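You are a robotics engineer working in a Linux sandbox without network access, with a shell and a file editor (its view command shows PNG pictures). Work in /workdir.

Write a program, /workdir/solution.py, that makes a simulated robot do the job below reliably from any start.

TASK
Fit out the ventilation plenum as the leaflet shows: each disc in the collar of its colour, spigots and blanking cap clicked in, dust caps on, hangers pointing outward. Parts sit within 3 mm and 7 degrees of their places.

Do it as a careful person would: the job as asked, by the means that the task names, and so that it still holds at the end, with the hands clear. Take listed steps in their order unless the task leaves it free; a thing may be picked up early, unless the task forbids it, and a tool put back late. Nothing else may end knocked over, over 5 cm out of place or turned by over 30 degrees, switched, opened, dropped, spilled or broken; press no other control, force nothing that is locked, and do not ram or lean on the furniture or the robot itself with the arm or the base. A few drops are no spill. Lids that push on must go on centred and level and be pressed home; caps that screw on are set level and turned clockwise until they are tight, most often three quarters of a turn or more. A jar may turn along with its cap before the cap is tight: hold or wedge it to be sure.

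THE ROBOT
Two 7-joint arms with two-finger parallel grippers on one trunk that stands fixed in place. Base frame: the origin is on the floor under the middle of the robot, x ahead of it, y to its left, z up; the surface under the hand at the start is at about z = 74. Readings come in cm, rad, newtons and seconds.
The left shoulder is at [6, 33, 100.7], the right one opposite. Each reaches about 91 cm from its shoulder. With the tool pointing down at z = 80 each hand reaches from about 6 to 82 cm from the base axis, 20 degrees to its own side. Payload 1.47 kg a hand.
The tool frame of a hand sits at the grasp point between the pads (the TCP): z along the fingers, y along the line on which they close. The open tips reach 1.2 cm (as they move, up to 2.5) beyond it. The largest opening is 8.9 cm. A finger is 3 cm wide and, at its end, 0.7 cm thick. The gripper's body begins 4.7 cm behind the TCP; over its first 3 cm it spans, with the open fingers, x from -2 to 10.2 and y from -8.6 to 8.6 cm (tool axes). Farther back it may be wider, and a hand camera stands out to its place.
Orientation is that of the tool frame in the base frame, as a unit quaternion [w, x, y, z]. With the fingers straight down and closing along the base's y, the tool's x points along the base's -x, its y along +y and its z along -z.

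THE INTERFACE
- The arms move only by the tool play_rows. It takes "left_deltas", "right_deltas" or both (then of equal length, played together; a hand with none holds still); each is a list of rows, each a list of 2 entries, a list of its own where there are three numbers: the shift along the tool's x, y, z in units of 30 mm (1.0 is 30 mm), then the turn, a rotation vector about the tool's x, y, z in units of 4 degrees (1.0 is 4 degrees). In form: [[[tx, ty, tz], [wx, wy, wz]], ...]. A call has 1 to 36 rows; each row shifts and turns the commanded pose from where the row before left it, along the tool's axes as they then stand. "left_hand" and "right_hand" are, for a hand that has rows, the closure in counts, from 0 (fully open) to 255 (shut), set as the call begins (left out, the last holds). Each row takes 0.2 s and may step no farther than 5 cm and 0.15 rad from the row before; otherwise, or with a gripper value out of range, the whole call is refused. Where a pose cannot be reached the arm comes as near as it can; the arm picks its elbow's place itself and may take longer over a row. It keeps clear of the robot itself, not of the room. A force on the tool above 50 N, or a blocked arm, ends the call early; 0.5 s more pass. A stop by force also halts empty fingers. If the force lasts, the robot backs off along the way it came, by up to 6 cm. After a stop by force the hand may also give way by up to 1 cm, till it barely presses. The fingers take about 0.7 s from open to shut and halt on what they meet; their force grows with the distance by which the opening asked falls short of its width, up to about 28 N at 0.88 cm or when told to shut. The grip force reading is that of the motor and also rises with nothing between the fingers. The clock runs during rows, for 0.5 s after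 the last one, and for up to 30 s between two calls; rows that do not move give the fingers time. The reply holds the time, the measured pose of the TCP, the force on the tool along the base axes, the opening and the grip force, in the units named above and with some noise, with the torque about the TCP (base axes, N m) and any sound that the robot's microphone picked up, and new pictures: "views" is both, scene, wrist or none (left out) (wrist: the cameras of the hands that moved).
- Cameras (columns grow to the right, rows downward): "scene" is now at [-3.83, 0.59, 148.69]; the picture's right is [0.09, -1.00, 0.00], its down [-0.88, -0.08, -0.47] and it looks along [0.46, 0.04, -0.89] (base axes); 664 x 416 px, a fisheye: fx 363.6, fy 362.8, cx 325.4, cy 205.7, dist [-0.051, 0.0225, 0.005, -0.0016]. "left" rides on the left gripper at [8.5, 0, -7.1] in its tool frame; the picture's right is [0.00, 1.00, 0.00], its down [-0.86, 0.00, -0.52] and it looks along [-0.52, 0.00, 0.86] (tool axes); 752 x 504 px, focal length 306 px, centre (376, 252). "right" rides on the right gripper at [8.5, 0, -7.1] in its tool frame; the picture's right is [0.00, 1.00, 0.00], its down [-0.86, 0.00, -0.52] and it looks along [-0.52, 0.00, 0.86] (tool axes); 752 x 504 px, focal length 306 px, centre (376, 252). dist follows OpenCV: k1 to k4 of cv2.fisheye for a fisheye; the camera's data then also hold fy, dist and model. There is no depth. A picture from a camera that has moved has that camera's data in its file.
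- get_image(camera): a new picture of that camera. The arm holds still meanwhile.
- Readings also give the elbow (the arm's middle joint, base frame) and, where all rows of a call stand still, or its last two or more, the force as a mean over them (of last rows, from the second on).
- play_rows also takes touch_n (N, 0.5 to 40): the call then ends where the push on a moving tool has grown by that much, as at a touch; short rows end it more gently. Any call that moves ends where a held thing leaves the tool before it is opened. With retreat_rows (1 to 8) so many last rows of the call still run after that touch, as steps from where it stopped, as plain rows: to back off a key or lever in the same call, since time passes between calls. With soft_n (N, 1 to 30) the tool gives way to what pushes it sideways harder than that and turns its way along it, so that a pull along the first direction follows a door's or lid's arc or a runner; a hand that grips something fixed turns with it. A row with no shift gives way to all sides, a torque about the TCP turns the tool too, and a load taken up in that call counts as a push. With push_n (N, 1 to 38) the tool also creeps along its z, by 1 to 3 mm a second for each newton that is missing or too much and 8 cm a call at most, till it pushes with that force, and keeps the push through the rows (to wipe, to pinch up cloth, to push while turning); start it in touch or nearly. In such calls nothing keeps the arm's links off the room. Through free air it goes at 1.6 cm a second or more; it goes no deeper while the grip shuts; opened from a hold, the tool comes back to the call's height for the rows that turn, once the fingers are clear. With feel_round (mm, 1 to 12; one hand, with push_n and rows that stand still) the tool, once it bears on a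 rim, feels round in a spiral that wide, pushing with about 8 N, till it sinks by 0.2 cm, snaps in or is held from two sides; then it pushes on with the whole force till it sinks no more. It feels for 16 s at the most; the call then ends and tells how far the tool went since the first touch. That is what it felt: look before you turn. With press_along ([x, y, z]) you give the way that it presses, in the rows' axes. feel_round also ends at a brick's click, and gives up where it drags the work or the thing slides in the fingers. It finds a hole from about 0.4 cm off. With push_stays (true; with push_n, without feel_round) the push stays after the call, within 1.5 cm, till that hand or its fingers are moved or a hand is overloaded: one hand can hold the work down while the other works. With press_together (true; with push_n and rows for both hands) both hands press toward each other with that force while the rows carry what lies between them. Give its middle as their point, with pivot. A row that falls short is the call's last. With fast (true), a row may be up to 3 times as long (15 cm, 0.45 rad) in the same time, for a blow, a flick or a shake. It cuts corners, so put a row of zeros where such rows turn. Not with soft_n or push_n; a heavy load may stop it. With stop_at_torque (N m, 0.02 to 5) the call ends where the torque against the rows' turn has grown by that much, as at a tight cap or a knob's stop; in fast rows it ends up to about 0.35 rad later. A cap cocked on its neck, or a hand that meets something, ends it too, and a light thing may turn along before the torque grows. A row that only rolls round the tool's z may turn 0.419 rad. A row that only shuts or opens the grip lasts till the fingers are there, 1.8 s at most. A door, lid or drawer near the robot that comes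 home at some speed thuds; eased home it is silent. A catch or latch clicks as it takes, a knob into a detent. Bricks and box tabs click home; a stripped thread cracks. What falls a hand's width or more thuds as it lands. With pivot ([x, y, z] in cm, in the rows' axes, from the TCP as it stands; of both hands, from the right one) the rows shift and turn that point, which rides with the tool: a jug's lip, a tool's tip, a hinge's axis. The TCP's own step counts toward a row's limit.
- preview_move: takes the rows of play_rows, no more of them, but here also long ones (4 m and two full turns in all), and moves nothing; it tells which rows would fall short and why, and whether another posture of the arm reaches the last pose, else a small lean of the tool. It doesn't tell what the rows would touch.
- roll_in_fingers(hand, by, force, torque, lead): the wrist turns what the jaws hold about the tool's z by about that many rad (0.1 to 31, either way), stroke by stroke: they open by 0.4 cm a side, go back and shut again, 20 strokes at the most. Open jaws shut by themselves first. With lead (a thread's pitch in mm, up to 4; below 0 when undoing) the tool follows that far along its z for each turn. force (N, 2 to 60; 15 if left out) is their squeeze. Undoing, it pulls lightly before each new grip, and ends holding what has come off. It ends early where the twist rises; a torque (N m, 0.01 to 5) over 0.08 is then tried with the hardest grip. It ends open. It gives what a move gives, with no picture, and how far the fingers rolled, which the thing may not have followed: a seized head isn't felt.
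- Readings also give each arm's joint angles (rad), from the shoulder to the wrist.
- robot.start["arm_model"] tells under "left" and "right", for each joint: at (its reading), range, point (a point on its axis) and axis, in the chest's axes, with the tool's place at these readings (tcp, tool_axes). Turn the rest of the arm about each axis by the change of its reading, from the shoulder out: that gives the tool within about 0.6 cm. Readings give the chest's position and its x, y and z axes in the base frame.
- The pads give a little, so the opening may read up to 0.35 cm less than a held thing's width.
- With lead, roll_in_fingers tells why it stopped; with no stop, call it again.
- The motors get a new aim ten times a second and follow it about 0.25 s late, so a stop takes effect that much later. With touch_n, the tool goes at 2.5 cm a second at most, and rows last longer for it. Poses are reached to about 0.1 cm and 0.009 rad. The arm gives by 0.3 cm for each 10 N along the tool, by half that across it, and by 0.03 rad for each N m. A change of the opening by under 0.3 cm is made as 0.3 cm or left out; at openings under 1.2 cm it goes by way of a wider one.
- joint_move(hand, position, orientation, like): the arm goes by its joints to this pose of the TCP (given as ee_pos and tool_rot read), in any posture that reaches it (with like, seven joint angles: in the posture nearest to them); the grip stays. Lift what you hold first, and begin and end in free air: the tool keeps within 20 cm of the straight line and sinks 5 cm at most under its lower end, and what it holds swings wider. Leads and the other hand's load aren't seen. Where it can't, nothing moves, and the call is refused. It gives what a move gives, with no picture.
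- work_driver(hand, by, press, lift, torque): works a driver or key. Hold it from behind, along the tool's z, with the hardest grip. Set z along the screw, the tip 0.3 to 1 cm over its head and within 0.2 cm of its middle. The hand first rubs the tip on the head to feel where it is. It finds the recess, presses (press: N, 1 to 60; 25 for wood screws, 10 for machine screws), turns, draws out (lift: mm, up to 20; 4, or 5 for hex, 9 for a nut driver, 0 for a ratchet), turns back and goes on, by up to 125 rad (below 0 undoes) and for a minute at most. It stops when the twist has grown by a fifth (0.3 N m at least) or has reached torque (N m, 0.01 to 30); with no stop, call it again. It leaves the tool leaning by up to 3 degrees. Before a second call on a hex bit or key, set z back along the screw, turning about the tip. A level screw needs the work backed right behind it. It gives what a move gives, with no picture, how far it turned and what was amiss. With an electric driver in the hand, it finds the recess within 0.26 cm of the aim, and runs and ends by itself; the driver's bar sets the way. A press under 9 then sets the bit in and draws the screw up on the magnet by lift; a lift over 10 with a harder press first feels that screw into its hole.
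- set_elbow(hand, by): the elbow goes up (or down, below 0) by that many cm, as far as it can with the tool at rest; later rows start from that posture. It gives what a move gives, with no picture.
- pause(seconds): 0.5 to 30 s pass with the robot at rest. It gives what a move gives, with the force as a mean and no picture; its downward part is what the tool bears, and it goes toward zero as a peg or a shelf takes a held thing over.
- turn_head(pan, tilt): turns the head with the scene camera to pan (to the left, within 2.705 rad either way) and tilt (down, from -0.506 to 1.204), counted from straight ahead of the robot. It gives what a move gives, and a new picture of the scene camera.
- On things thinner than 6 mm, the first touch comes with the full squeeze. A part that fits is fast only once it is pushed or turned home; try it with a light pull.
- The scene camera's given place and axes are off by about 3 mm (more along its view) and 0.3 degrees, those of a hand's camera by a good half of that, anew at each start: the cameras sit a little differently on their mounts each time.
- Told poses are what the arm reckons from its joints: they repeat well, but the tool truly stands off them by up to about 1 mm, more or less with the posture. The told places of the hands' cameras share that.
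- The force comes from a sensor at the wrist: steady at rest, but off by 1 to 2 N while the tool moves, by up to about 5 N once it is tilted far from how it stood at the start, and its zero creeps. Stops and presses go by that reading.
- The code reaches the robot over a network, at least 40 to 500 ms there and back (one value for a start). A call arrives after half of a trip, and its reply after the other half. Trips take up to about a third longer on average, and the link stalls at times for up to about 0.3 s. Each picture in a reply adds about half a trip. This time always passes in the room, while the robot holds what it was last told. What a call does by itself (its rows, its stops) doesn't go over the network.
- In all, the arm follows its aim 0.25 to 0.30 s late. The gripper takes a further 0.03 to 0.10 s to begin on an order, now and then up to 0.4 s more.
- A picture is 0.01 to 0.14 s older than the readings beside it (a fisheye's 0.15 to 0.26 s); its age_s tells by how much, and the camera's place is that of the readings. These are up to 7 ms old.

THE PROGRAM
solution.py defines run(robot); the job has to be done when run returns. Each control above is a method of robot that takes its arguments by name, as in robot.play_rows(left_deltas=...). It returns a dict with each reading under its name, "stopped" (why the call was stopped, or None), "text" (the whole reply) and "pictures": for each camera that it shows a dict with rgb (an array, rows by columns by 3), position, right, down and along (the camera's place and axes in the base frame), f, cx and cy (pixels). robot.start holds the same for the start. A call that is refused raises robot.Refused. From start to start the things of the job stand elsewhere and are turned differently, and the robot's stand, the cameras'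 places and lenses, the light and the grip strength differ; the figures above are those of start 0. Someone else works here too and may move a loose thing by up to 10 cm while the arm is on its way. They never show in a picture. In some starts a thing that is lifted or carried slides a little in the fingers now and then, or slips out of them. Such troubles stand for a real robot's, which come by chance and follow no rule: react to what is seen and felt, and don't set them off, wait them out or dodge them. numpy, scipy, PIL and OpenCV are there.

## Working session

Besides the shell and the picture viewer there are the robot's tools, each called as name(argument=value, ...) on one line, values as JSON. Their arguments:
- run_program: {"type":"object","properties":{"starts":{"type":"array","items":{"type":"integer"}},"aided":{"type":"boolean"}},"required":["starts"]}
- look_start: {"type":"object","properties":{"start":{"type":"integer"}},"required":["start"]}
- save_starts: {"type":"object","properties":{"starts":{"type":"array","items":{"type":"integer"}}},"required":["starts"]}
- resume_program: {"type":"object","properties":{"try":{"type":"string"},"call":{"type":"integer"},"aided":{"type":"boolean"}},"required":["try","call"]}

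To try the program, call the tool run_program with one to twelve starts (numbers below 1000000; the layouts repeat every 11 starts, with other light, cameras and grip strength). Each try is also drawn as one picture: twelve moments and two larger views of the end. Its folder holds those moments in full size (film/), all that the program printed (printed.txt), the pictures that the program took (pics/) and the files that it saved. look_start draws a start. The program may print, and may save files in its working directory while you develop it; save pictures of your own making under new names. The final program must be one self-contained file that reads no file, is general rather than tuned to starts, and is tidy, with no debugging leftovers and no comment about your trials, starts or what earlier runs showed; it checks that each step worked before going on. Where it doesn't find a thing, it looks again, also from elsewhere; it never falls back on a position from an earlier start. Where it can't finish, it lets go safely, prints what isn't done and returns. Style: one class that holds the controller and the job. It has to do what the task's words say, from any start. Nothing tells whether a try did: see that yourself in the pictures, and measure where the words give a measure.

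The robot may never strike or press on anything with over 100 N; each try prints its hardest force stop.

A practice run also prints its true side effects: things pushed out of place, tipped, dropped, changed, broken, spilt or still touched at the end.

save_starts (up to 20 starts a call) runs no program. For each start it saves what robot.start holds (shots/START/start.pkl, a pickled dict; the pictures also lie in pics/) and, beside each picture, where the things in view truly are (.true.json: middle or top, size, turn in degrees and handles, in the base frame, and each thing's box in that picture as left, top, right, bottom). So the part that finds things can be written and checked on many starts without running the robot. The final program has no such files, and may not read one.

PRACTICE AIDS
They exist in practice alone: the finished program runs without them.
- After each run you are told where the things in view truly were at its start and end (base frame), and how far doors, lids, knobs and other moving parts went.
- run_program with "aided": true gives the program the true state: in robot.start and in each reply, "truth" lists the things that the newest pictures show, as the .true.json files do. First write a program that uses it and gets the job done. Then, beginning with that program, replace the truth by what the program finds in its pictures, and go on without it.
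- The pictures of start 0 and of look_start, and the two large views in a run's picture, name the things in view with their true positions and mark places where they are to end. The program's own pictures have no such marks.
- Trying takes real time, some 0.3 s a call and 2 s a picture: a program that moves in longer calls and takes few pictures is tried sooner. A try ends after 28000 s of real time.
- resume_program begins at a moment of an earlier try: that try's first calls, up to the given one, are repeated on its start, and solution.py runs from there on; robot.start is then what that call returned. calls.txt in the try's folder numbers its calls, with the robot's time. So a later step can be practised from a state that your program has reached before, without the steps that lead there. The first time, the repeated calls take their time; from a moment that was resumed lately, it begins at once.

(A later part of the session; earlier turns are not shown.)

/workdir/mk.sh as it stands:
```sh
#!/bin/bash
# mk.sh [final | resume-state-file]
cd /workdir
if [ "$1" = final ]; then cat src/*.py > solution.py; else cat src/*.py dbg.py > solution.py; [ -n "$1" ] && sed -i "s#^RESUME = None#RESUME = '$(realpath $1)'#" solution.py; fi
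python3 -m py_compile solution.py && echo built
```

run_program(starts=[38,43,33,34,35,36,37,39,40,41,42,22], aided=true)

```text
start 38: the program ran to its end; ended at 215 s after 94 calls; force stops 0; side effects: none; picture: runs/030_start38/film.png
truly, at the start (base frame, cm): green restrictor disc middle [57.1, -27.5, 75.1], turned -21.0 degrees; red dust cap middle [41.8, 17.5, 75.6], turned -3.0 degrees; blue restrictor disc middle [46.0, 44.2, 75.1], turned -35.0 degrees; red dust cap middle [56.1, -12.5, 75.6], turned -28.0 degrees; yellow restrictor disc middle [70.7, 30.1, 75.1], turned -123.0 degrees; red dust cap middle [44.8, 26.2, 75.6], turned 77.0 degrees; purple restrictor disc middle [69.6, 51.6, 75.1], turned -112.0 degrees; red dust cap middle [57.5, 30.8, 75.6], turned 166.0 degrees; orange restrictor disc middle [77.2, -13.5, 75.1], turned 125.0 degrees; red dust cap middle [47.2, -43.7, 75.6], turned 2.0 degrees; hanger bracket middle [66.3, -28.4, 74.5], turned -41.0 degrees; hanger bracket middle [47.6, -29.2, 74.2], turned -132.0 degrees; duct spigot middle [44.6, 58.7, 76.7], turned -150.0 degrees; black blanking cap middle [56.3, 40.0, 75.6], turned -30.0 degrees; duct spigot middle [59.3, 61.1, 76.7], turned -2.0 degrees; duct spigot middle [74.2, 20.2, 76.7], turned 172.0 degrees
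truly, at the end (base frame, cm): green restrictor disc middle [57.1, -27.5, 75.1], turned -21.0 degrees; red dust cap middle [41.8, 17.5, 75.6], turned -3.0 degrees; blue restrictor disc middle [46.0, 44.2, 75.1], turned -35.0 degrees; red dust cap middle [56.1, -12.5, 75.6], turned -28.0 degrees; yellow restrictor disc middle [70.7, 30.1, 75.1], turned -123.0 degrees; red dust cap middle [44.8, 26.2, 75.6], turned 77.0 degrees; purple restrictor disc middle [69.6, 51.6, 75.1], turned -112.0 degrees; red dust cap middle [57.5, 30.8, 75.6], turned 166.0 degrees; orange restrictor disc middle [77.2, -13.5, 75.1], turned 125.0 degrees; red dust cap middle [47.2, -43.7, 75.6], turned 2.0 degrees; hanger bracket middle [57.6, 24.5, 81.2], turned 90.0 degrees; hanger bracket middle [57.6, -6.4, 81.2], turned -90.0 degrees; duct spigot middle [44.6, 58.7, 76.7], turned -150.0 degrees; black blanking cap middle [56.3, 40.0, 75.6], turned -30.0 degrees; duct spigot middle [59.3, 61.1, 76.7], turned -2.0 degrees; duct spigot middle [74.2, 20.2, 76.7], turned 172.0 degrees
hanger: the part left the fingers
stopped
t 213.9 calls 94 cpu 32 MB 151

start 43: the program ran to its end; ended at 216 s after 96 calls; force stops 0; side effects: none; picture: runs/030_start43/film.png
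truly, at the start (base frame, cm): green restrictor disc middle [48.2, -32.5, 75.1], turned -134.0 degrees; red dust cap middle [58.3, -48.5, 75.6], turned -24.0 degrees; red dust cap middle [67.4, -45.0, 75.6], turned 105.0 degrees; yellow restrictor disc middle [55.8, 32.6, 75.1], turned -12.0 degrees; red dust cap middle [65.7, 50.3, 75.6], turned -131.0 degrees; purple restrictor disc middle [47.6, 22.7, 75.1], turned -85.0 degrees; red dust cap middle [75.8, 22.4, 75.6], turned 97.0 degrees; orange restrictor disc middle [48.8, -44.9, 75.1], turned -5.0 degrees; red dust cap middle [60.9, -31.7, 75.6], turned 60.0 degrees; hanger bracket middle [66.5, -22.6, 75.7], turned 2.0 degrees; hanger bracket middle [76.0, -30.2, 75.7], turned 173.0 degrees; duct spigot middle [64.7, 31.7, 76.7], turned 5.0 degrees; black blanking cap middle [81.9, 47.2, 75.6], turned -137.0 degrees; duct spigot middle [51.5, 43.3, 76.7], turned -113.0 degrees; duct spigot middle [56.9, 19.0, 76.7], turned 126.0 degrees; duct spigot middle [48.3, -22.9, 76.7], turned 134.0 degrees
truly, at the end (base frame, cm): green restrictor disc middle [48.2, -32.5, 75.1], turned -134.0 degrees; red dust cap middle [58.3, -48.5, 75.6], turned -24.0 degrees; red dust cap middle [67.4, -45.0, 75.6], turned 105.0 degrees; yellow restrictor disc middle [55.8, 32.6, 75.1], turned -12.0 degrees; red dust cap middle [65.7, 50.3, 75.6], turned -131.0 degrees; purple restrictor disc middle [47.6, 22.7, 75.1], turned -85.0 degrees; red dust cap middle [75.8, 22.4, 75.6], turned 97.0 degrees; orange restrictor disc middle [48.8, -44.9, 75.1], turned -5.0 degrees; red dust cap middle [60.9, -31.7, 75.6], turned 60.0 degrees; hanger bracket middle [62.5, 14.5, 81.2], turned 90.0 degrees; hanger bracket middle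 [62.5, -16.5, 81.2], turned -90.0 degrees; duct spigot middle [64.7, 31.7, 76.7], turned 5.0 degrees; black blanking cap middle [81.9, 47.2, 75.6], turned -137.0 degrees; duct spigot middle [51.5, 43.3, 76.7], turned -113.0 degrees; duct spigot middle [56.9, 19.0, 76.7], turned 126.0 degrees; duct spigot middle [48.3, -22.9, 76.7], turned 134.0 degrees
hanger: the fingers missed the part
stopped
t 215.5 calls 96 cpu 38 MB 151

start 33: the program ran to its end; ended at 158 s after 69 calls; force stops 0; side effects: none; picture: runs/030_start33/film.png
truly, at the start (base frame, cm): green restrictor disc middle [40.9, -5.2, 75.1], turned -78.0 degrees; red dust cap middle [31.7, -7.2, 75.6], turned 161.0 degrees; blue restrictor disc middle [23.7, 16.4, 75.1], turned 45.0 degrees; red dust cap middle [47.5, -29.0, 75.6], turned -21.0 degrees; yellow restrictor disc middle [57.7, 14.7, 75.1], turned -1.0 degrees; red dust cap middle [32.5, 50.8, 75.6], turned -40.0 degrees; purple restrictor disc middle [67.6, 52.6, 75.1], turned -26.0 degrees; red dust cap middle [47.8, 60.8, 75.6], turned -32.0 degrees; orange restrictor disc middle [58.0, -28.5, 75.1], turned 143.0 degrees; red dust cap middle [28.1, 3.9, 75.6], turned 5.0 degrees; hanger bracket middle [66.6, -22.2, 74.2], turned -66.0 degrees; hanger bracket middle [58.6, 4.4, 74.2], turned 86.0 degrees; duct spigot middle [65.2, 41.2, 76.7], turned 56.0 degrees; black blanking cap middle [47.4, 46.0, 75.6], turned -10.0 degrees; duct spigot middle [59.0, 27.3, 76.7], turned 5.0 degrees; duct spigot middle [48.4, 35.0, 76.7], turned -93.0 degrees
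truly, at the end (base frame, cm): green restrictor disc middle [40.9, -5.2, 75.1], turned -78.0 degrees; red dust cap middle [31.7, -7.2, 75.6], turned 161.0 degrees; blue restrictor disc middle [23.7, 16.4, 75.1], turned 45.0 degrees; red dust cap middle [47.5, -29.0, 75.6], turned -21.0 degrees; yellow restrictor disc middle [57.7, 14.7, 75.1], turned -1.0 degrees; red dust cap middle [32.5, 50.8, 75.6], turned -40.0 degrees; purple restrictor disc middle [67.6, 52.6, 75.1], turned -26.0 degrees; red dust cap middle [47.8, 60.8, 75.6], turned -32.0 degrees; orange restrictor disc middle [58.0, -28.5, 75.1], turned 143.0 degrees; red dust cap middle [28.1, 3.9, 75.6], turned 5.0 degrees; hanger bracket middle [42.6, -1.5, 81.2], turned -90.0 degrees; hanger bracket middle [42.6, 29.5, 81.2], turned 90.0 degrees; duct spigot middle [65.2, 41.2, 76.7], turned 56.0 degrees; black blanking cap middle [47.4, 46.0, 75.6], turned -10.0 degrees; duct spigot middle [59.0, 27.3, 76.7], turned 5.0 degrees; duct spigot middle [48.4, 35.0, 76.7], turned -93.0 degrees
stopped
t 156.9 calls 69 cpu 24 MB 151

start 34: the program ran to its end; ended at 196 s after 91 calls; force stops 0; side effects: none; picture: runs/030_start34/film.png
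truly, at the start (base frame, cm): green restrictor disc middle [49.6, -57.4, 75.1], turned 175.0 degrees; red dust cap middle [42.2, -6.4, 75.6], turned 115.0 degrees; blue restrictor disc middle [60.6, 26.5, 75.1], turned 105.0 degrees; red dust cap middle [55.9, -38.4, 75.6], turned 49.0 degrees; yellow restrictor disc middle [77.2, 19.2, 75.1], turned 73.0 degrees; red dust cap middle [47.9, 15.4, 75.6], turned -153.0 degrees; purple restrictor disc middle [54.1, 41.0, 75.1], turned 68.0 degrees; red dust cap middle [68.5, 17.6, 75.6], turned 29.0 degrees; orange restrictor disc middle [73.0, -23.6, 75.1], turned 80.0 degrees; red dust cap middle [42.3, -34.8, 75.6], turned 123.0 degrees; hanger bracket middle [55.8, -28.6, 74.2], turned 169.0 degrees; duct spigot middle [73.9, 4.4, 76.7], turned -6.0 degrees; black blanking cap middle [66.1, 37.4, 75.6], turned -78.0 degrees; duct spigot middle [46.8, 27.5, 76.7], turned 36.0 degrees; duct spigot middle [42.1, 4.1, 76.7], turned 6.0 degrees; duct spigot middle [49.6, -48.6, 76.7], turned -140.0 degrees
truly, at the end (base frame, cm): green restrictor disc middle [49.6, -57.4, 75.1], turned 175.0 degrees; red dust cap middle [42.2, -6.4, 75.6], turned 115.0 degrees; blue restrictor disc middle [60.6, 26.5, 75.1], turned 105.0 degrees; red dust cap middle [55.9, -38.4, 75.6], turned 49.0 degrees; yellow restrictor disc middle [77.2, 19.2, 75.1], turned 73.0 degrees; red dust cap middle [47.9, 15.4, 75.6], turned -153.0 degrees; purple restrictor disc middle [54.1, 41.0, 75.1], turned 68.0 degrees; red dust cap middle [68.5, 17.6, 75.6], turned 29.0 degrees; orange restrictor disc middle [73.9, -31.7, 75.1], turned 77.0 degrees; red dust cap middle [42.3, -34.8, 75.6], turned 123.0 degrees; hanger bracket middle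 [57.5, -21.5, 81.2], turned -90.0 degrees; hanger bracket middle [57.6, 9.5, 81.2], turned 90.0 degrees; duct spigot middle [73.9, 4.4, 76.7], turned -6.0 degrees; black blanking cap middle [66.1, 37.4, 75.6], turned -78.0 degrees; duct spigot middle [46.8, 27.5, 76.7], turned 36.0 degrees; duct spigot middle [42.1, 4.1, 76.7], turned 6.0 degrees
stopped
t 195.8 calls 91 cpu 44 MB 151

start 35: the program ran to its end; ended at 271 s after 108 calls; force stops 0; side effects: none; picture: runs/030_start35/film.png
truly, at the start (base frame, cm): green restrictor disc middle [55.8, -41.6, 75.1], turned -120.0 degrees; red dust cap middle [44.5, -5.3, 75.6], turned -47.0 degrees; blue restrictor disc middle [64.4, 19.4, 75.1], turned -17.0 degrees; red dust cap middle [49.1, -32.2, 75.6], turned 14.0 degrees; yellow restrictor disc middle [69.5, 33.9, 75.1], turned 60.0 degrees; red dust cap middle [39.6, 24.0, 75.6], turned 45.0 degrees; purple restrictor disc middle [49.7, 19.8, 75.1], turned -103.0 degrees; red dust cap middle [73.1, 12.3, 75.6], turned -150.0 degrees; orange restrictor disc middle [74.8, -19.6, 75.1], turned 121.0 degrees; red dust cap middle [45.4, -44.7, 75.6], turned 84.0 degrees; hanger bracket middle [70.4, -10.8, 74.4], turned 91.0 degrees; hanger bracket middle [62.0, -19.2, 74.2], turned 42.0 degrees; duct spigot middle [75.0, 23.0, 76.7], turned -81.0 degrees; black blanking cap middle [80.1, 34.4, 75.6], turned -4.0 degrees; duct spigot middle [51.1, 39.6, 76.7], turned -157.0 degrees; duct spigot middle [41.6, 5.6, 76.7], turned 26.0 degrees
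truly, at the end (base frame, cm): green restrictor disc middle [55.8, -41.6, 75.1], turned -120.0 degrees; red dust cap middle [44.5, -5.3, 75.6], turned -47.0 degrees; blue restrictor disc middle [64.4, 19.4, 75.1], turned -17.0 degrees; red dust cap middle [49.1, -32.2, 75.6], turned 14.0 degrees; yellow restrictor disc middle [69.5, 33.9, 75.1], turned 60.0 degrees; red dust cap middle [39.6, 24.0, 75.6], turned 45.0 degrees; purple restrictor disc middle [49.7, 19.8, 75.1], turned -103.0 degrees; red dust cap middle [73.1, 12.3, 75.6], turned -150.0 degrees; orange restrictor disc middle [74.8, -19.6, 75.1], turned 121.0 degrees; red dust cap middle [45.4, -44.7, 75.6], turned 84.0 degrees; hanger bracket middle [57.6, 14.5, 81.2], turned 90.0 degrees; hanger bracket middle [57.6, -16.5, 81.2], turned -90.0 degrees; duct spigot middle [75.0, 23.0, 76.7], turned -81.0 degrees; black blanking cap middle [80.1, 34.4, 75.6], turned -4.0 degrees; duct spigot middle [51.1, 39.6, 76.7], turned -157.0 degrees; duct spigot middle [41.6, 5.6, 76.7], turned 26.0 degrees
stopped
t 270.5 calls 108 cpu 73 MB 152

start 36: the program ran to its end; ended at 232 s after 101 calls; force stops 0; side effects: none; picture: runs/030_start36/film.png
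truly, at the start (base frame, cm): green restrictor disc middle [79.4, -46.5, 75.1], turned -71.0 degrees; red dust cap middle [48.5, 8.9, 75.6], turned 57.0 degrees; blue restrictor disc middle [77.4, 16.7, 75.1], turned 99.0 degrees; red dust cap middle [70.8, -46.2, 75.6], turned -3.0 degrees; yellow restrictor disc middle [53.7, 37.2, 75.1], turned 54.0 degrees; red dust cap middle [47.2, 23.8, 75.6], turned 71.0 degrees; purple restrictor disc middle [74.4, 49.4, 75.1], turned -167.0 degrees; red dust cap middle [57.8, 24.6, 75.6], turned -176.0 degrees; orange restrictor disc middle [58.9, -23.2, 75.1], turned 147.0 degrees; red dust cap middle [50.4, -43.8, 75.6], turned -17.0 degrees; hanger bracket middle [76.5, -33.9, 74.5], turned -156.0 degrees; hanger bracket middle [71.6, -17.0, 74.2], turned -174.0 degrees; duct spigot middle [69.6, 26.4, 76.7], turned 129.0 degrees; black blanking cap middle [49.3, 49.9, 75.6], turned -43.0 degrees; duct spigot middle [60.9, 50.3, 76.7], turned 157.0 degrees; duct spigot middle [78.8, -5.6, 76.7], turned -107.0 degrees
truly, at the end (base frame, cm): green restrictor disc middle [79.4, -46.5, 75.1], turned -71.0 degrees; red dust cap middle [48.5, 8.9, 75.6], turned 57.0 degrees; blue restrictor disc middle [77.4, 16.7, 75.1], turned 99.0 degrees; yellow restrictor disc middle [53.7, 37.2, 75.1], turned 54.0 degrees; red dust cap middle [47.2, 23.8, 75.6], turned 71.0 degrees; purple restrictor disc middle [74.4, 49.4, 75.1], turned -167.0 degrees; red dust cap middle [57.8, 24.6, 75.6], turned -176.0 degrees; orange restrictor disc middle [58.9, -23.2, 75.1], turned 147.0 degrees; red dust cap middle [50.4, -43.8, 75.6], turned -17.0 degrees; hanger bracket middle [62.5, -16.5, 81.2], turned -90.0 degrees; hanger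 bracket middle [62.5, 14.5, 81.2], turned 90.0 degrees; duct spigot middle [69.6, 26.4, 76.7], turned 129.0 degrees; black blanking cap middle [49.3, 49.9, 75.6], turned -43.0 degrees; duct spigot middle [60.9, 50.3, 76.7], turned 157.0 degrees; duct spigot middle [78.8, -5.6, 76.7], turned -107.0 degrees; duct spigot middle [61.8, -39.3, 76.7], turned 71.0 degrees
hanger: there is no room for the fingers
stopped
t 231.5 calls 101 cpu 62 MB 152

start 37: the program ran to its end; ended at 120 s after 60 calls; force stops 0; side effects: none; picture: runs/030_start37/film.png
truly, at the start (base frame, cm): green restrictor disc middle [32.7, -8.5, 75.1], turned -67.0 degrees; red dust cap middle [29.8, 6.6, 75.6], turned -136.0 degrees; blue restrictor disc middle [63.8, 20.3, 75.1], turned -116.0 degrees; red dust cap middle [44.4, -16.5, 75.6], turned 161.0 degrees; yellow restrictor disc middle [55.9, 29.4, 75.1], turned -88.0 degrees; red dust cap middle [41.3, 29.3, 75.6], turned -105.0 degrees; purple restrictor disc middle [71.1, 39.8, 75.1], turned -153.0 degrees; red dust cap middle [49.3, 48.9, 75.6], turned -20.0 degrees; orange restrictor disc middle [64.6, 11.3, 75.1], turned -164.0 degrees; red dust cap middle [35.3, -33.1, 75.6], turned -5.0 degrees; hanger bracket middle [67.1, -27.6, 74.2], turned 127.0 degrees; hanger bracket middle [36.1, -22.7, 74.2], turned 80.0 degrees; duct spigot middle [44.9, 39.2, 76.7], turned 47.0 degrees; black blanking cap middle [35.5, 57.3, 75.6], turned -95.0 degrees; duct spigot middle [34.5, 44.0, 76.7], turned 179.0 degrees; duct spigot middle [31.5, 17.8, 76.7], turned 50.0 degrees
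truly, at the end (base frame, cm): green restrictor disc middle [32.7, -8.5, 75.1], turned -67.0 degrees; red dust cap middle [29.8, 6.6, 75.6], turned -136.0 degrees; blue restrictor disc middle [63.8, 20.3, 75.1], turned -116.0 degrees; red dust cap middle [44.4, -16.5, 75.6], turned 161.0 degrees; yellow restrictor disc middle [55.9, 29.4, 75.1], turned -88.0 degrees; red dust cap middle [41.3, 29.3, 75.6], turned -105.0 degrees; purple restrictor disc middle [71.1, 39.8, 75.1], turned -153.0 degrees; red dust cap middle [49.3, 48.9, 75.6], turned -20.0 degrees; orange restrictor disc middle [64.6, 11.3, 75.1], turned -164.0 degrees; red dust cap middle [35.3, -33.1, 75.6], turned -5.0 degrees; hanger bracket middle [47.5, -6.5, 81.2], turned -90.0 degrees; hanger bracket middle [47.5, 24.5, 81.2], turned 90.0 degrees; duct spigot middle [44.9, 39.2, 76.7], turned 47.0 degrees; black blanking cap middle [35.5, 57.3, 75.6], turned -95.0 degrees; duct spigot middle [34.5, 44.0, 76.7], turned 179.0 degrees; duct spigot middle [31.5, 17.8, 76.7], turned 50.0 degrees
stopped
t 119.5 calls 60 cpu 21 MB 151

start 39: the program ran to its end; ended at 228 s after 95 calls; force stops 0; side effects: none; picture: runs/030_start39/film.png
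truly, at the start (base frame, cm): green restrictor disc middle [53.2, -27.4, 75.1], turned -81.0 degrees; red dust cap middle [66.0, 5.8, 75.6], turned 0.0 degrees; blue restrictor disc middle [60.0, 25.7, 75.1], turned -124.0 degrees; red dust cap middle [42.0, -23.4, 75.6], turned -178.0 degrees; yellow restrictor disc middle [72.4, 47.5, 75.1], turned -167.0 degrees; red dust cap middle [45.1, 24.3, 75.6], turned 114.0 degrees; purple restrictor disc middle [46.6, 36.3, 75.1], turned 20.0 degrees; red dust cap middle [59.5, 38.2, 75.6], turned 103.0 degrees; orange restrictor disc middle [38.0, -11.4, 75.1], turned 88.0 degrees; red dust cap middle [52.9, -35.7, 75.6], turned -60.0 degrees; hanger bracket middle [55.5, -14.7, 74.5], turned -1.0 degrees; hanger bracket middle [43.2, -18.4, 74.9], turned 94.0 degrees; duct spigot middle [68.7, 17.6, 76.7], turned -11.0 degrees; black blanking cap middle [42.0, 46.1, 75.6], turned 105.0 degrees; duct spigot middle [73.6, 29.9, 76.7], turned -152.0 degrees; duct spigot middle [35.1, 1.3, 76.7], turned -60.0 degrees
truly, at the end (base frame, cm): green restrictor disc middle [53.2, -27.4, 75.1], turned -81.0 degrees; blue restrictor disc middle [60.0, 25.7, 75.1], turned -124.0 degrees; red dust cap middle [42.1, -23.4, 75.6], turned -178.0 degrees; yellow restrictor disc middle [72.4, 47.5, 75.1], turned -167.0 degrees; red dust cap middle [45.1, 24.3, 75.6], turned 114.0 degrees; purple restrictor disc middle [46.6, 36.3, 75.1], turned 20.0 degrees; red dust cap middle [59.5, 38.2, 75.6], turned 103.0 degrees; orange restrictor disc middle [38.0, -11.4, 75.1], turned 88.0 degrees; red dust cap middle [52.9, -35.7, 75.6], turned -60.0 degrees; hanger bracket middle [52.6, -11.5, 81.2], turned -90.0 degrees; hanger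 bracket middle [52.5, 19.5, 81.2], turned 90.0 degrees; duct spigot middle [68.7, 17.6, 76.7], turned -11.0 degrees; black blanking cap middle [42.0, 46.1, 75.6], turned 105.0 degrees; duct spigot middle [73.6, 29.9, 76.7], turned -152.0 degrees; duct spigot middle [35.1, 1.3, 76.7], turned -60.0 degrees; duct spigot middle [66.7, -41.8, 76.7], turned -97.0 degrees
stopped
t 227.7 calls 95 cpu 54 MB 153

start 40: the program ran to its end; ended at 157 s after 74 calls; force stops 0; side effects: none; picture: runs/030_start40/film.png
truly, at the start (base frame, cm): green restrictor disc middle [63.1, -34.7, 75.1], turned -121.0 degrees; red dust cap middle [43.7, -29.6, 75.6], turned 92.0 degrees; blue restrictor disc middle [27.4, 25.9, 75.1], turned 13.0 degrees; red dust cap middle [26.6, -10.0, 75.6], turned 15.0 degrees; yellow restrictor disc middle [59.9, 16.0, 75.1], turned 18.0 degrees; red dust cap middle [27.8, -0.5, 75.6], turned 53.0 degrees; purple restrictor disc middle [39.3, 54.7, 75.1], turned -42.0 degrees; red dust cap middle [37.1, 34.8, 75.6], turned 39.0 degrees; orange restrictor disc middle [27.6, -19.7, 75.1], turned -23.0 degrees; red dust cap middle [30.7, -30.5, 75.6], turned -30.0 degrees; hanger bracket middle [36.9, -16.8, 74.2], turned 65.0 degrees; hanger bracket middle [58.1, 0.8, 74.2], turned 164.0 degrees; duct spigot middle [59.6, 32.4, 76.7], turned 179.0 degrees; black blanking cap middle [26.6, 51.0, 75.6], turned -46.0 degrees; duct spigot middle [51.7, 55.6, 76.7], turned -8.0 degrees; duct spigot middle [28.6, 10.4, 76.7], turned 32.0 degrees
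truly, at the end (base frame, cm): green restrictor disc middle [63.1, -34.7, 75.1], turned -121.0 degrees; red dust cap middle [43.7, -29.6, 75.6], turned 92.0 degrees; blue restrictor disc middle [27.4, 25.9, 75.1], turned 13.0 degrees; red dust cap middle [26.6, -10.0, 75.6], turned 15.0 degrees; yellow restrictor disc middle [59.9, 16.0, 75.1], turned 18.0 degrees; red dust cap middle [27.8, -0.5, 75.6], turned 53.0 degrees; purple restrictor disc middle [39.3, 54.7, 75.1], turned -42.0 degrees; red dust cap middle [37.1, 34.8, 75.6], turned 39.0 degrees; orange restrictor disc middle [27.6, -19.7, 75.1], turned -23.0 degrees; red dust cap middle [30.7, -30.5, 75.6], turned -30.0 degrees; hanger bracket middle [42.6, -11.5, 81.2], turned -90.0 degrees; hanger bracket middle [42.6, 19.5, 81.2], turned 90.0 degrees; duct spigot middle [59.6, 32.4, 76.7], turned 179.0 degrees; duct spigot middle [51.7, 55.6, 76.7], turned -8.0 degrees; duct spigot middle [28.6, 10.4, 76.7], turned 32.0 degrees; duct spigot middle [42.5, -37.8, 76.7], turned 176.0 degrees
stopped
t 156.2 calls 74 cpu 24 MB 151

start 41: the program ran to its end; ended at 276 s after 114 calls; force stops 0; side effects: none; picture: runs/030_start41/film.png
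truly, at the start (base frame, cm): green restrictor disc middle [58.0, -29.8, 75.1], turned 77.0 degrees; red dust cap middle [76.1, -11.3, 75.6], turned -130.0 degrees; blue restrictor disc middle [64.0, 37.2, 75.1], turned -131.0 degrees; red dust cap middle [43.6, -42.4, 75.6], turned -176.0 degrees; yellow restrictor disc middle [74.1, 39.1, 75.1], turned 50.0 degrees; red dust cap middle [41.4, 12.2, 75.6], turned 62.0 degrees; purple restrictor disc middle [50.8, 14.0, 75.1], turned -121.0 degrees; red dust cap middle [64.3, 25.8, 75.6], turned 179.0 degrees; orange restrictor disc middle [52.8, -55.8, 75.1], turned 113.0 degrees; red dust cap middle [63.9, -48.1, 75.6], turned -179.0 degrees; hanger bracket middle [73.4, 1.5, 74.2], turned -138.0 degrees; hanger bracket middle [48.8, -27.6, 74.2], turned 59.0 degrees; duct spigot middle [74.7, 12.6, 76.7], turned -144.0 degrees; black blanking cap middle [42.3, 45.4, 75.6], turned 134.0 degrees; duct spigot middle [57.0, 48.3, 76.7], turned -51.0 degrees; duct spigot middle [62.8, 15.1, 76.7], turned -52.0 degrees
truly, at the end (base frame, cm): green restrictor disc middle [58.0, -29.8, 75.1], turned 77.0 degrees; red dust cap middle [76.1, -11.3, 75.6], turned -130.0 degrees; blue restrictor disc middle [64.0, 37.2, 75.1], turned -131.0 degrees; red dust cap middle [43.6, -42.4, 75.6], turned -176.0 degrees; yellow restrictor disc middle [74.1, 39.1, 75.1], turned 50.0 degrees; red dust cap middle [41.4, 12.2, 75.6], turned 62.0 degrees; purple restrictor disc middle [50.8, 14.0, 75.1], turned -121.0 degrees; red dust cap middle [64.3, 25.8, 75.6], turned 179.0 degrees; orange restrictor disc middle [52.8, -55.8, 75.1], turned 113.0 degrees; red dust cap middle [63.9, -48.1, 75.6], turned -179.0 degrees;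 hanger bracket middle [57.5, 9.5, 81.2], turned 90.0 degrees; hanger bracket middle [57.6, -21.5, 81.2], turned -90.0 degrees; duct spigot middle [74.7, 12.6, 76.7], turned -144.0 degrees; black blanking cap middle [42.3, 45.4, 75.6], turned 134.0 degrees; duct spigot middle [57.0, 48.3, 76.7], turned -51.0 degrees; duct spigot middle [62.8, 15.1, 76.7], turned -52.0 degrees
hanger: the fingers missed the part
hanger: the part is not where it was
hanger: there is no room for the fingers
stopped
t 275.8 calls 114 cpu 72 MB 152

start 42: the program ran to its end; ended at 208 s after 94 calls; force stops 0; side effects: none; picture: runs/030_start42/film.png
truly, at the start (base frame, cm): green restrictor disc middle [77.7, -27.1, 75.1], turned -142.0 degrees; red dust cap middle [41.0, 21.2, 75.6], turned 98.0 degrees; blue restrictor disc middle [53.8, 30.0, 75.1], turned -89.0 degrees; red dust cap middle [44.5, -23.0, 75.6], turned -149.0 degrees; yellow restrictor disc middle [60.2, 43.2, 75.1], turned 11.0 degrees; red dust cap middle [55.2, 62.3, 75.6], turned -139.0 degrees; purple restrictor disc middle [75.2, 49.6, 75.1], turned -38.0 degrees; red dust cap middle [66.3, 51.2, 75.6], turned 11.0 degrees; orange restrictor disc middle [41.6, -1.2, 75.1], turned -118.0 degrees; red dust cap middle [58.5, -26.9, 75.6], turned 65.0 degrees; hanger bracket middle [42.4, -12.9, 74.2], turned 55.0 degrees; hanger bracket middle [72.7, 7.9, 74.2], turned 104.0 degrees; duct spigot middle [73.3, 38.8, 76.7], turned -95.0 degrees; black blanking cap middle [45.3, 46.1, 75.6], turned -66.0 degrees; duct spigot middle [73.7, 19.4, 76.7], turned 36.0 degrees; duct spigot middle [64.7, 30.0, 76.7], turned 69.0 degrees
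truly, at the end (base frame, cm): green restrictor disc middle [77.7, -27.1, 75.1], turned -142.0 degrees; red dust cap middle [41.0, 21.2, 75.6], turned 98.0 degrees; blue restrictor disc middle [53.8, 30.0, 75.1], turned -89.0 degrees; red dust cap middle [44.5, -23.0, 75.6], turned -149.0 degrees; purple restrictor disc middle [75.2, 49.6, 75.1], turned -38.0 degrees; orange restrictor disc middle [41.6, -1.2, 75.1], turned -118.0 degrees; red dust cap middle [58.5, -26.9, 75.6], turned 65.0 degrees; hanger bracket middle [57.5, 24.5, 81.2], turned 90.0 degrees; hanger bracket middle [57.6, -6.5, 81.2], turned -90.0 degrees; duct spigot middle [73.3, 38.8, 76.7], turned -95.0 degrees; duct spigot middle [73.7, 19.4, 76.7], turned 36.0 degrees; duct spigot middle [64.7, 30.0, 76.7], turned 69.0 degrees; duct spigot middle [52.9, -10.9, 76.7], turned 22.0 degrees; duct spigot middle [84.6, -13.8, 76.7], turned -166.0 degrees; leaflet middle [90.8, 19.0, 87.3], turned -89.0 degrees
hanger: something is in the fingers' way
stopped
t 208.1 calls 94 cpu 54 MB 154

start 22: the program ran to its end; ended at 184 s after 80 calls; force stops 0; side effects: none; picture: runs/030_start22/film.png
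truly, at the start (base frame, cm): green restrictor disc middle [40.9, -5.2, 75.1], turned -78.0 degrees; red dust cap middle [31.7, -7.2, 75.6], turned 161.0 degrees; blue restrictor disc middle [23.7, 16.4, 75.1], turned 45.0 degrees; red dust cap middle [47.5, -29.0, 75.6], turned -21.0 degrees; yellow restrictor disc middle [57.7, 14.7, 75.1], turned -1.0 degrees; red dust cap middle [32.5, 50.8, 75.6], turned -40.0 degrees; purple restrictor disc middle [67.6, 52.6, 75.1], turned -26.0 degrees; red dust cap middle [47.8, 60.8, 75.6], turned -32.0 degrees; orange restrictor disc middle [58.0, -28.5, 75.1], turned 143.0 degrees; red dust cap middle [28.1, 3.9, 75.6], turned 5.0 degrees; hanger bracket middle [66.6, -22.2, 74.2], turned -66.0 degrees; hanger bracket middle [58.6, 4.4, 74.2], turned 86.0 degrees; duct spigot middle [65.2, 41.2, 76.7], turned 56.0 degrees; black blanking cap middle [47.4, 46.0, 75.6], turned -10.0 degrees; duct spigot middle [59.0, 27.3, 76.7], turned 5.0 degrees; duct spigot middle [48.4, 35.0, 76.7], turned -93.0 degrees
truly, at the end (base frame, cm): green restrictor disc middle [40.9, -5.2, 75.1], turned -78.0 degrees; red dust cap middle [31.7, -7.2, 75.6], turned 161.0 degrees; blue restrictor disc middle [23.7, 16.4, 75.1], turned 45.0 degrees; red dust cap middle [47.5, -29.0, 75.6], turned -21.0 degrees; yellow restrictor disc middle [57.7, 14.7, 75.1], turned -1.0 degrees; red dust cap middle [32.5, 50.8, 75.6], turned -40.0 degrees; purple restrictor disc middle [67.6, 52.6, 75.1], turned -26.0 degrees; red dust cap middle [47.8, 60.8, 75.6], turned -32.0 degrees; orange restrictor disc middle [58.0, -28.5, 75.1], turned 143.0 degrees; red dust cap middle [28.1, 3.9, 75.6], turned 5.0 degrees; hanger bracket middle [42.6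, -1.5, 81.2], turned -90.0 degrees; hanger bracket middle [42.5, 29.5, 81.2], turned 90.0 degrees; duct spigot middle [65.2, 41.2, 76.7], turned 56.0 degrees; black blanking cap middle [47.4, 46.0, 75.6], turned -10.0 degrees; duct spigot middle [59.0, 27.3, 76.7], turned 5.0 degrees; duct spigot middle [48.4, 35.0, 76.7], turned -93.0 degrees
hanger: something is in the fingers' way
stopped
t 183.2 calls 80 cpu 37 MB 151
```

```bash
cd /workdir && ./mk.sh final && python3 u27.py 030 && for s in 38 43 36 41 42 22; do echo "== $s"; grep -B14 -m3 "!! \(pick\|set_down\|insert\|drag\|locate\)" runs/030_start$s/log.txt | grep -v "^--" | cut -c1-210 | grep -E "plan\(|TRUE|!!|touch|hand=254|fit" | head -24; done
```

```text
built
030_start22 37 P[0,1,0]t0.4/1 x4 H[-1,1,0]t0.6/1 L32 t0.1 p0.1[1,0,3] S.67 E[-2,2,1]c0.99
030_start22 72 P[0,0,1]t0.3/1 x5 H[0,1,2]t0.5/1 L37 t0.2 p0.2[1,-1,4] S.72 E[-1,-1,1]c0.72
030_start33 37 P[1,0,0]t0.2/0 x5 H[0,0,0]t0.6/0 L32 t0.1 p0.1[-2,-2,5] S.69 E[0,2,0]c0.99
030_start33 61 P[0,0,0]t0.4/1 x5 H[0,0,0]t0.1/1 L37 t0.1 p0.1[-2,0,6] S.69 E[0,-1,0]c0.86
030_start34 61 P[0,-2,0]t0.4/1 x5 H[0,-2,0]t0.1/1 L37 t0.2 p0.2[-1,-1,3] S.68 E[0,1,-1]c0.99
030_start34 83 P[0,0,0]t0.1/1 x5 H[0,0,0]t0.3/1 L37 t0.2 p0.2[-2,-2,5] S.70 E[0,-2,-1]c0.85
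030_start35 76 P[0,0,0]t0.2/0 x5 H[0,0,0]t0.5/0 L37 t0.1 p0.1[-1,0,4] S.63 E[-1,1,0]c0.99
030_start35 100 P[0,0,0]t0.3/1 x5 H[0,0,0]t0.1/1 L37 t0.2 p0.2[-1,0,4] S.71 E[-1,-2,0]c0.82
030_start36 71 P[0,-1,-2]t0.4/1 x5 H[0,-1,-1]t0.6/1 L37 t0.1 p0.1[0,0,4] S.65 E[0,2,-1]c0.99
030_start36 93 P[0,0,-1]t0.2/1 x5 H[1,0,-1]t0.7/1 L37 t0.0 p0.0[-2,-1,4] S.69 E[0,-1,-1]c0.88
030_start37 37 P[-1,1,-1]t0.3/1 x5 H[0,0,0]t0.7/1 L37 t0.0 p0.0[0,-2,4] S.63 E[0,1,1]c0.99
030_start37 52 P[0,0,1]t0.5/1 x5 H[0,0,2]t0.3/1 L37 t0.2 p0.2[-1,0,2] S.58 E[0,-2,1]c0.81
030_start38 48 P[0,3,-1]t0.1/3 x5 H[0,1,0]t3.3/3 L34 t0.1 p0.1[-2,0,3] S.66 E[-1,0,0]c0.99
030_start38 86 P[-1,0,0]t0.1/1 x5 H[-1,0,0]t0.4/1 L37 t-0.0 p-0.0[-1,0,4] S.64 E[-1,-2,0]c0.77
030_start39 63 P[0,-2,-1]t0.1/1 x5 H[0,-2,-1]t0.3/1 L37 t0.9 p0.1[-1,-4,8] p0.1[0,-4,4] S.66 E[-1,2,-1]c0.99
030_start39 87 P[0,0,0]t0.2/0 x5 H[0,0,0]t0.3/0 L37 t0.2 p0.2[0,1,4] S.64 E[0,-1,-1]c0.74
030_start40 43 P[0,0,1]t0.3/2 x5 H[0,-2,0]t3.1/2 L40 t2.5 p-1.0[-2,-2,9] p-1.0[0,-3,4] S.73 E[0,-1,2]c0.75
030_start40 66 P[0,1,1]t0.1/0 x4 H[0,1,1]t0.4/0 L32 t-0.1 p-0.1[-2,0,4] S.63 E[0,2,2]c0.99
030_start41 62 P[1,-1,0]t0.1/1 x5 H[1,-1,0]t0.5/1 L37 t0.1 p0.1[0,-2,4] S.59 E[0,1,0]c0.99
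030_start41 106 P[0,1,1]t0.3/1 x5 H[0,1,0]t0.4/1 L37 t0.0 p0.0[-1,-1,4] S.62 E[1,-2,0]c0.90
030_start42 62 P[0,2,0]t0.4/1 x5 H[0,1,0]t0.6/1 L38 t1.7 p0.1[-4,3,9] p0.1[-1,2,3] S.70 E[0,-1,-1]c0.75
030_start42 85 P[0,-1,-1]t0.2/1 x5 H[0,-2,0]t0.5/1 L37 t0.6 p0.1[-2,0,10] p0.1[0,-2,4] S.66 E[-1,2,-1]c0.99
030_start43 49 P[0,-1,-1]t0.1/0 x5 H[0,-1,-1]t0.6/0 L37 t0.0 p0.0[-1,4,4] S.63 E[1,-2,0]c0.73
030_start43 88 P[1,-1,1]t0.3/1 x5 H[1,-2,1]t0.5/1 L37 t0.1 p0.1[-1,-2,4] S.63 E[1,1,0]c0.99
== 38
  60  130.6    fit (62.82,-25.32,74.95 y-40 t75.4) -> (62.76,-25.31,75.21 y-40 t76.0) sup 0.84
  60  130.6    fit (62.95,-25.50,74.25 y-41 t71.3) -> (62.98,-25.59,74.27 y-40 t71.3) sup 0.69
  60  130.6   TRUE err [-0.14  0.16  0.28] yaw 0.5 tilt 76.0/75
  62  135.9   . play right=[12] touch_n=6 > r [ 68.24 -30.11  77.89] F[0.0, 0.1, -0.2] w5.45 
  63  137.9   . play right=[1] right_hand=254 > r [ 68.24 -30.16  77.94] F[-0.5, -0.3, -0.1] w4.0 
  64  139.3  !! set_down: RuntimeError('the part left the fingers')
== 43
  57  121.8  = plan: plan(11.4 right grey hanger (71.89,-29.63,77.46 y176 t93.2) -> (58.00,-17.44,74.23 y-90 t71.3) VIA w4.0 lean 12) cpu 1.4
  57  121.8  pick(plan(11.4 right grey hanger (71.89,-29.63,77.46 y176 t93.2) -> (58.00,-17.44,74.23 y-90 t71.3) VIA w4.0 lean 12))
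  61  134.2    fit (71.89,-29.63,77.46 y176 t93.2) -> (71.88,-29.69,77.55 y166 t93.3) sup 0.76
  61  134.2   TRUE err [-0.   -0.06  0.11] yaw -7.2 tilt 93.3/94
  63  139.1   . play right=[12] touch_n=6 > r [ 79.47 -30.72  78.59] F[-0.4, 0.1, -0.6] w5.44 
  64  140.8   . play right=[1] right_hand=254 > r [ 79.48 -30.72  78.62] F[-0.3, 0.0, -0.6] w0.0 
  65  142.2  !! pick: RuntimeError('the fingers missed the part')
== 36
  30   44.4  plan([2])
  30   44.4   = detour: plan(6.2 right grey hanger (80.65,-31.99,74.18 y-160 t67.8) -> (54.28,-35.95,74.18 y120 t71.3) VIA w4.0 lean 8) cpu 1.0
  30   44.4  = plan: plan(6.2 right grey hanger (80.65,-31.99,74.18 y-160 t67.8) -> (54.28,-35.95,74.18 y120 t71.3) VIA w4.0 lean 8) cpu 1.6
  30   44.4  pick(plan(6.2 right grey hanger (80.65,-31.99,74.18 y-160 t67.8) -> (54.28,-35.95,74.18 y120 t71.3) VIA w4.0 lean 8))
  33   68.4    fit (80.65,-32.09,74.18 y-160 t67.8) -> (80.74,-32.08,74.47 y-158 t69.0) sup 0.83
  33   68.4    fit (80.54,-32.18,74.18 y-156 t71.3) -> (80.47,-32.18,74.19 y-156 t71.3) sup 0.85
  33   68.4   TRUE err [-0.14 -0.14 -0.37] yaw 0.4 tilt 71.3/67
  33   68.4  !! pick: RuntimeError('there is no room for the fingers')
== 41
  31   48.1  = plan: plan(7.2 right grey hanger (76.82,4.46,74.21 y-138 t71.3) -> (54.28,29.95,74.21 y-120 t71.3) VIA w4.0 lean 11) cpu 1.8
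  31   48.1  pick(plan(7.2 right grey hanger (76.82,4.46,74.21 y-138 t71.3) -> (54.28,29.95,74.21 y-120 t71.3) VIA w4.0 lean 11))
  34   74.9    fit (76.92,4.46,74.21 y-138 t71.3) -> (76.93,4.49,74.45 y-142 t71.9) sup 0.79
  34   74.9    fit (76.93,4.49,74.21 y-138 t71.3) -> (76.85,4.43,74.23 y-138 t71.3) sup 0.77
  34   74.9   TRUE err [ 0.1  -0.09 -0.03] yaw 0.0 tilt 71.3/71
  36   80.0   . play right=[12] touch_n=6 > r [73.42  1.3  76.94] F[-0.1, 0.2, 0.4] w5.4 
  37   81.4   . play right=[1] right_hand=254 > r [73.41  1.39 76.91] F[-0.1, 0.0, 0.2] w0.0 
  38   82.8  !! pick: RuntimeError('the fingers missed the part')
  41   86.8  plan([2])
  41   86.8   = detour: plan(10.1 right grey hanger (76.85,4.43,74.23 y-138 t71.3) -> (54.28,29.95,74.21 y-120 t71.3) VIA w4.0 lean 11) cpu 1.1
  41   86.8  = plan: plan(10.1 right grey hanger (76.85,4.43,74.23 y-138 t71.3) -> (54.28,29.95,74.21 y-120 t71.3) VIA w4.0 lean 11) cpu 6.2
  41   86.8  pick(plan(10.1 right grey hanger (76.85,4.43,74.23 y-138 t71.3) -> (54.28,29.95,74.21 y-120 t71.3) VIA w4.0 lean 11))
  43   95.6    fit (76.20,6.00,74.23 y-118 t71.3) -> (76.14,6.02,74.27 y-112 t72.0) sup 0.15
  43   95.6    fit (75.70,6.19,74.21 y-114 t71.3) -> (75.77,6.15,74.21 y-114 t71.3) sup 0.13
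  43   95.6   !! locate: RuntimeError('the part is not where it was')
  43   95.6  !! pick: RuntimeError('the part is not where it was')
== 42
  43   83.8   = detour: plan(5.6 right grey hanger (39.82,-16.64,74.13 y55 t71.3) -> (52.00,-41.56,74.14 y90 t71.3) VIA w4.0 lean 11) cpu 0.9
  43   83.8  = plan: plan(5.6 right grey hanger (39.82,-16.64,74.13 y55 t71.3) -> (52.00,-41.56,74.14 y90 t71.3) VIA w4.0 lean 11) cpu 1.0
  43   83.8  pick(plan(5.6 right grey hanger (39.82,-16.64,74.13 y55 t71.3) -> (52.00,-41.56,74.14 y90 t71.3) VIA w4.0 lean 11))
  46  105.3    fit (39.92,-16.54,74.13 y55 t71.3) -> (39.91,-16.51,73.92 y55 t69.3) sup 0.79
  46  105.3    fit (39.81,-16.61,74.14 y55 t71.3) -> (39.85,-16.59,74.16 y55 t71.3) sup 0.83
  46  105.3   TRUE err [ 0.04  0.01 -0.1 ] yaw 0.0 tilt 71.3/71
  48  109.2   . play right=[12] touch_n=6 > r [ 42.6  -12.81  79.24] F[0.0, 0.1, 1.1] w5.4 stopped in row 9 (right hand): the force on the tool changed by as much as was asked; the commanded pose now lies on th
  48  109.2  !! pick: RuntimeError("something is in the fingers' way")
== 22
  45  100.9  plan([1])
  45  100.9  = plan: plan(3.7 left grey hanger (58.21,-0.04,74.34 y86 t71.3) -> (42.41,27.91,77.02 y90 t0.0) seat w4.0 lean 34) cpu 0.0
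  45  100.9  pick(plan(3.7 left grey hanger (58.21,-0.04,74.34 y86 t71.3) -> (42.41,27.91,77.02 y90 t0.0) seat w4.0 lean 34))
  49  109.7    fit (58.21,-0.04,74.34 y86 t71.3) -> (58.21,0.07,74.08 y85 t69.1) sup 0.80
  49  109.7    fit (58.21,0.07,74.32 y86 t71.3) -> (58.20,0.01,74.33 y86 t71.3) sup 0.78
  49  109.7   TRUE err [-0.07  0.1   0.07] yaw -0.2 tilt 71.3/71
  51  115.3   . play left=[12] touch_n=6 > l [58.78  7.88 77.77] F[1.6, 0.5, 1.5] w5.37 stopped in row 12 (left hand): the force on the tool changed by as much as was asked; the commanded pose now lies on the r
  51  115.3  !! pick: RuntimeError("something is in the fingers' way")
```

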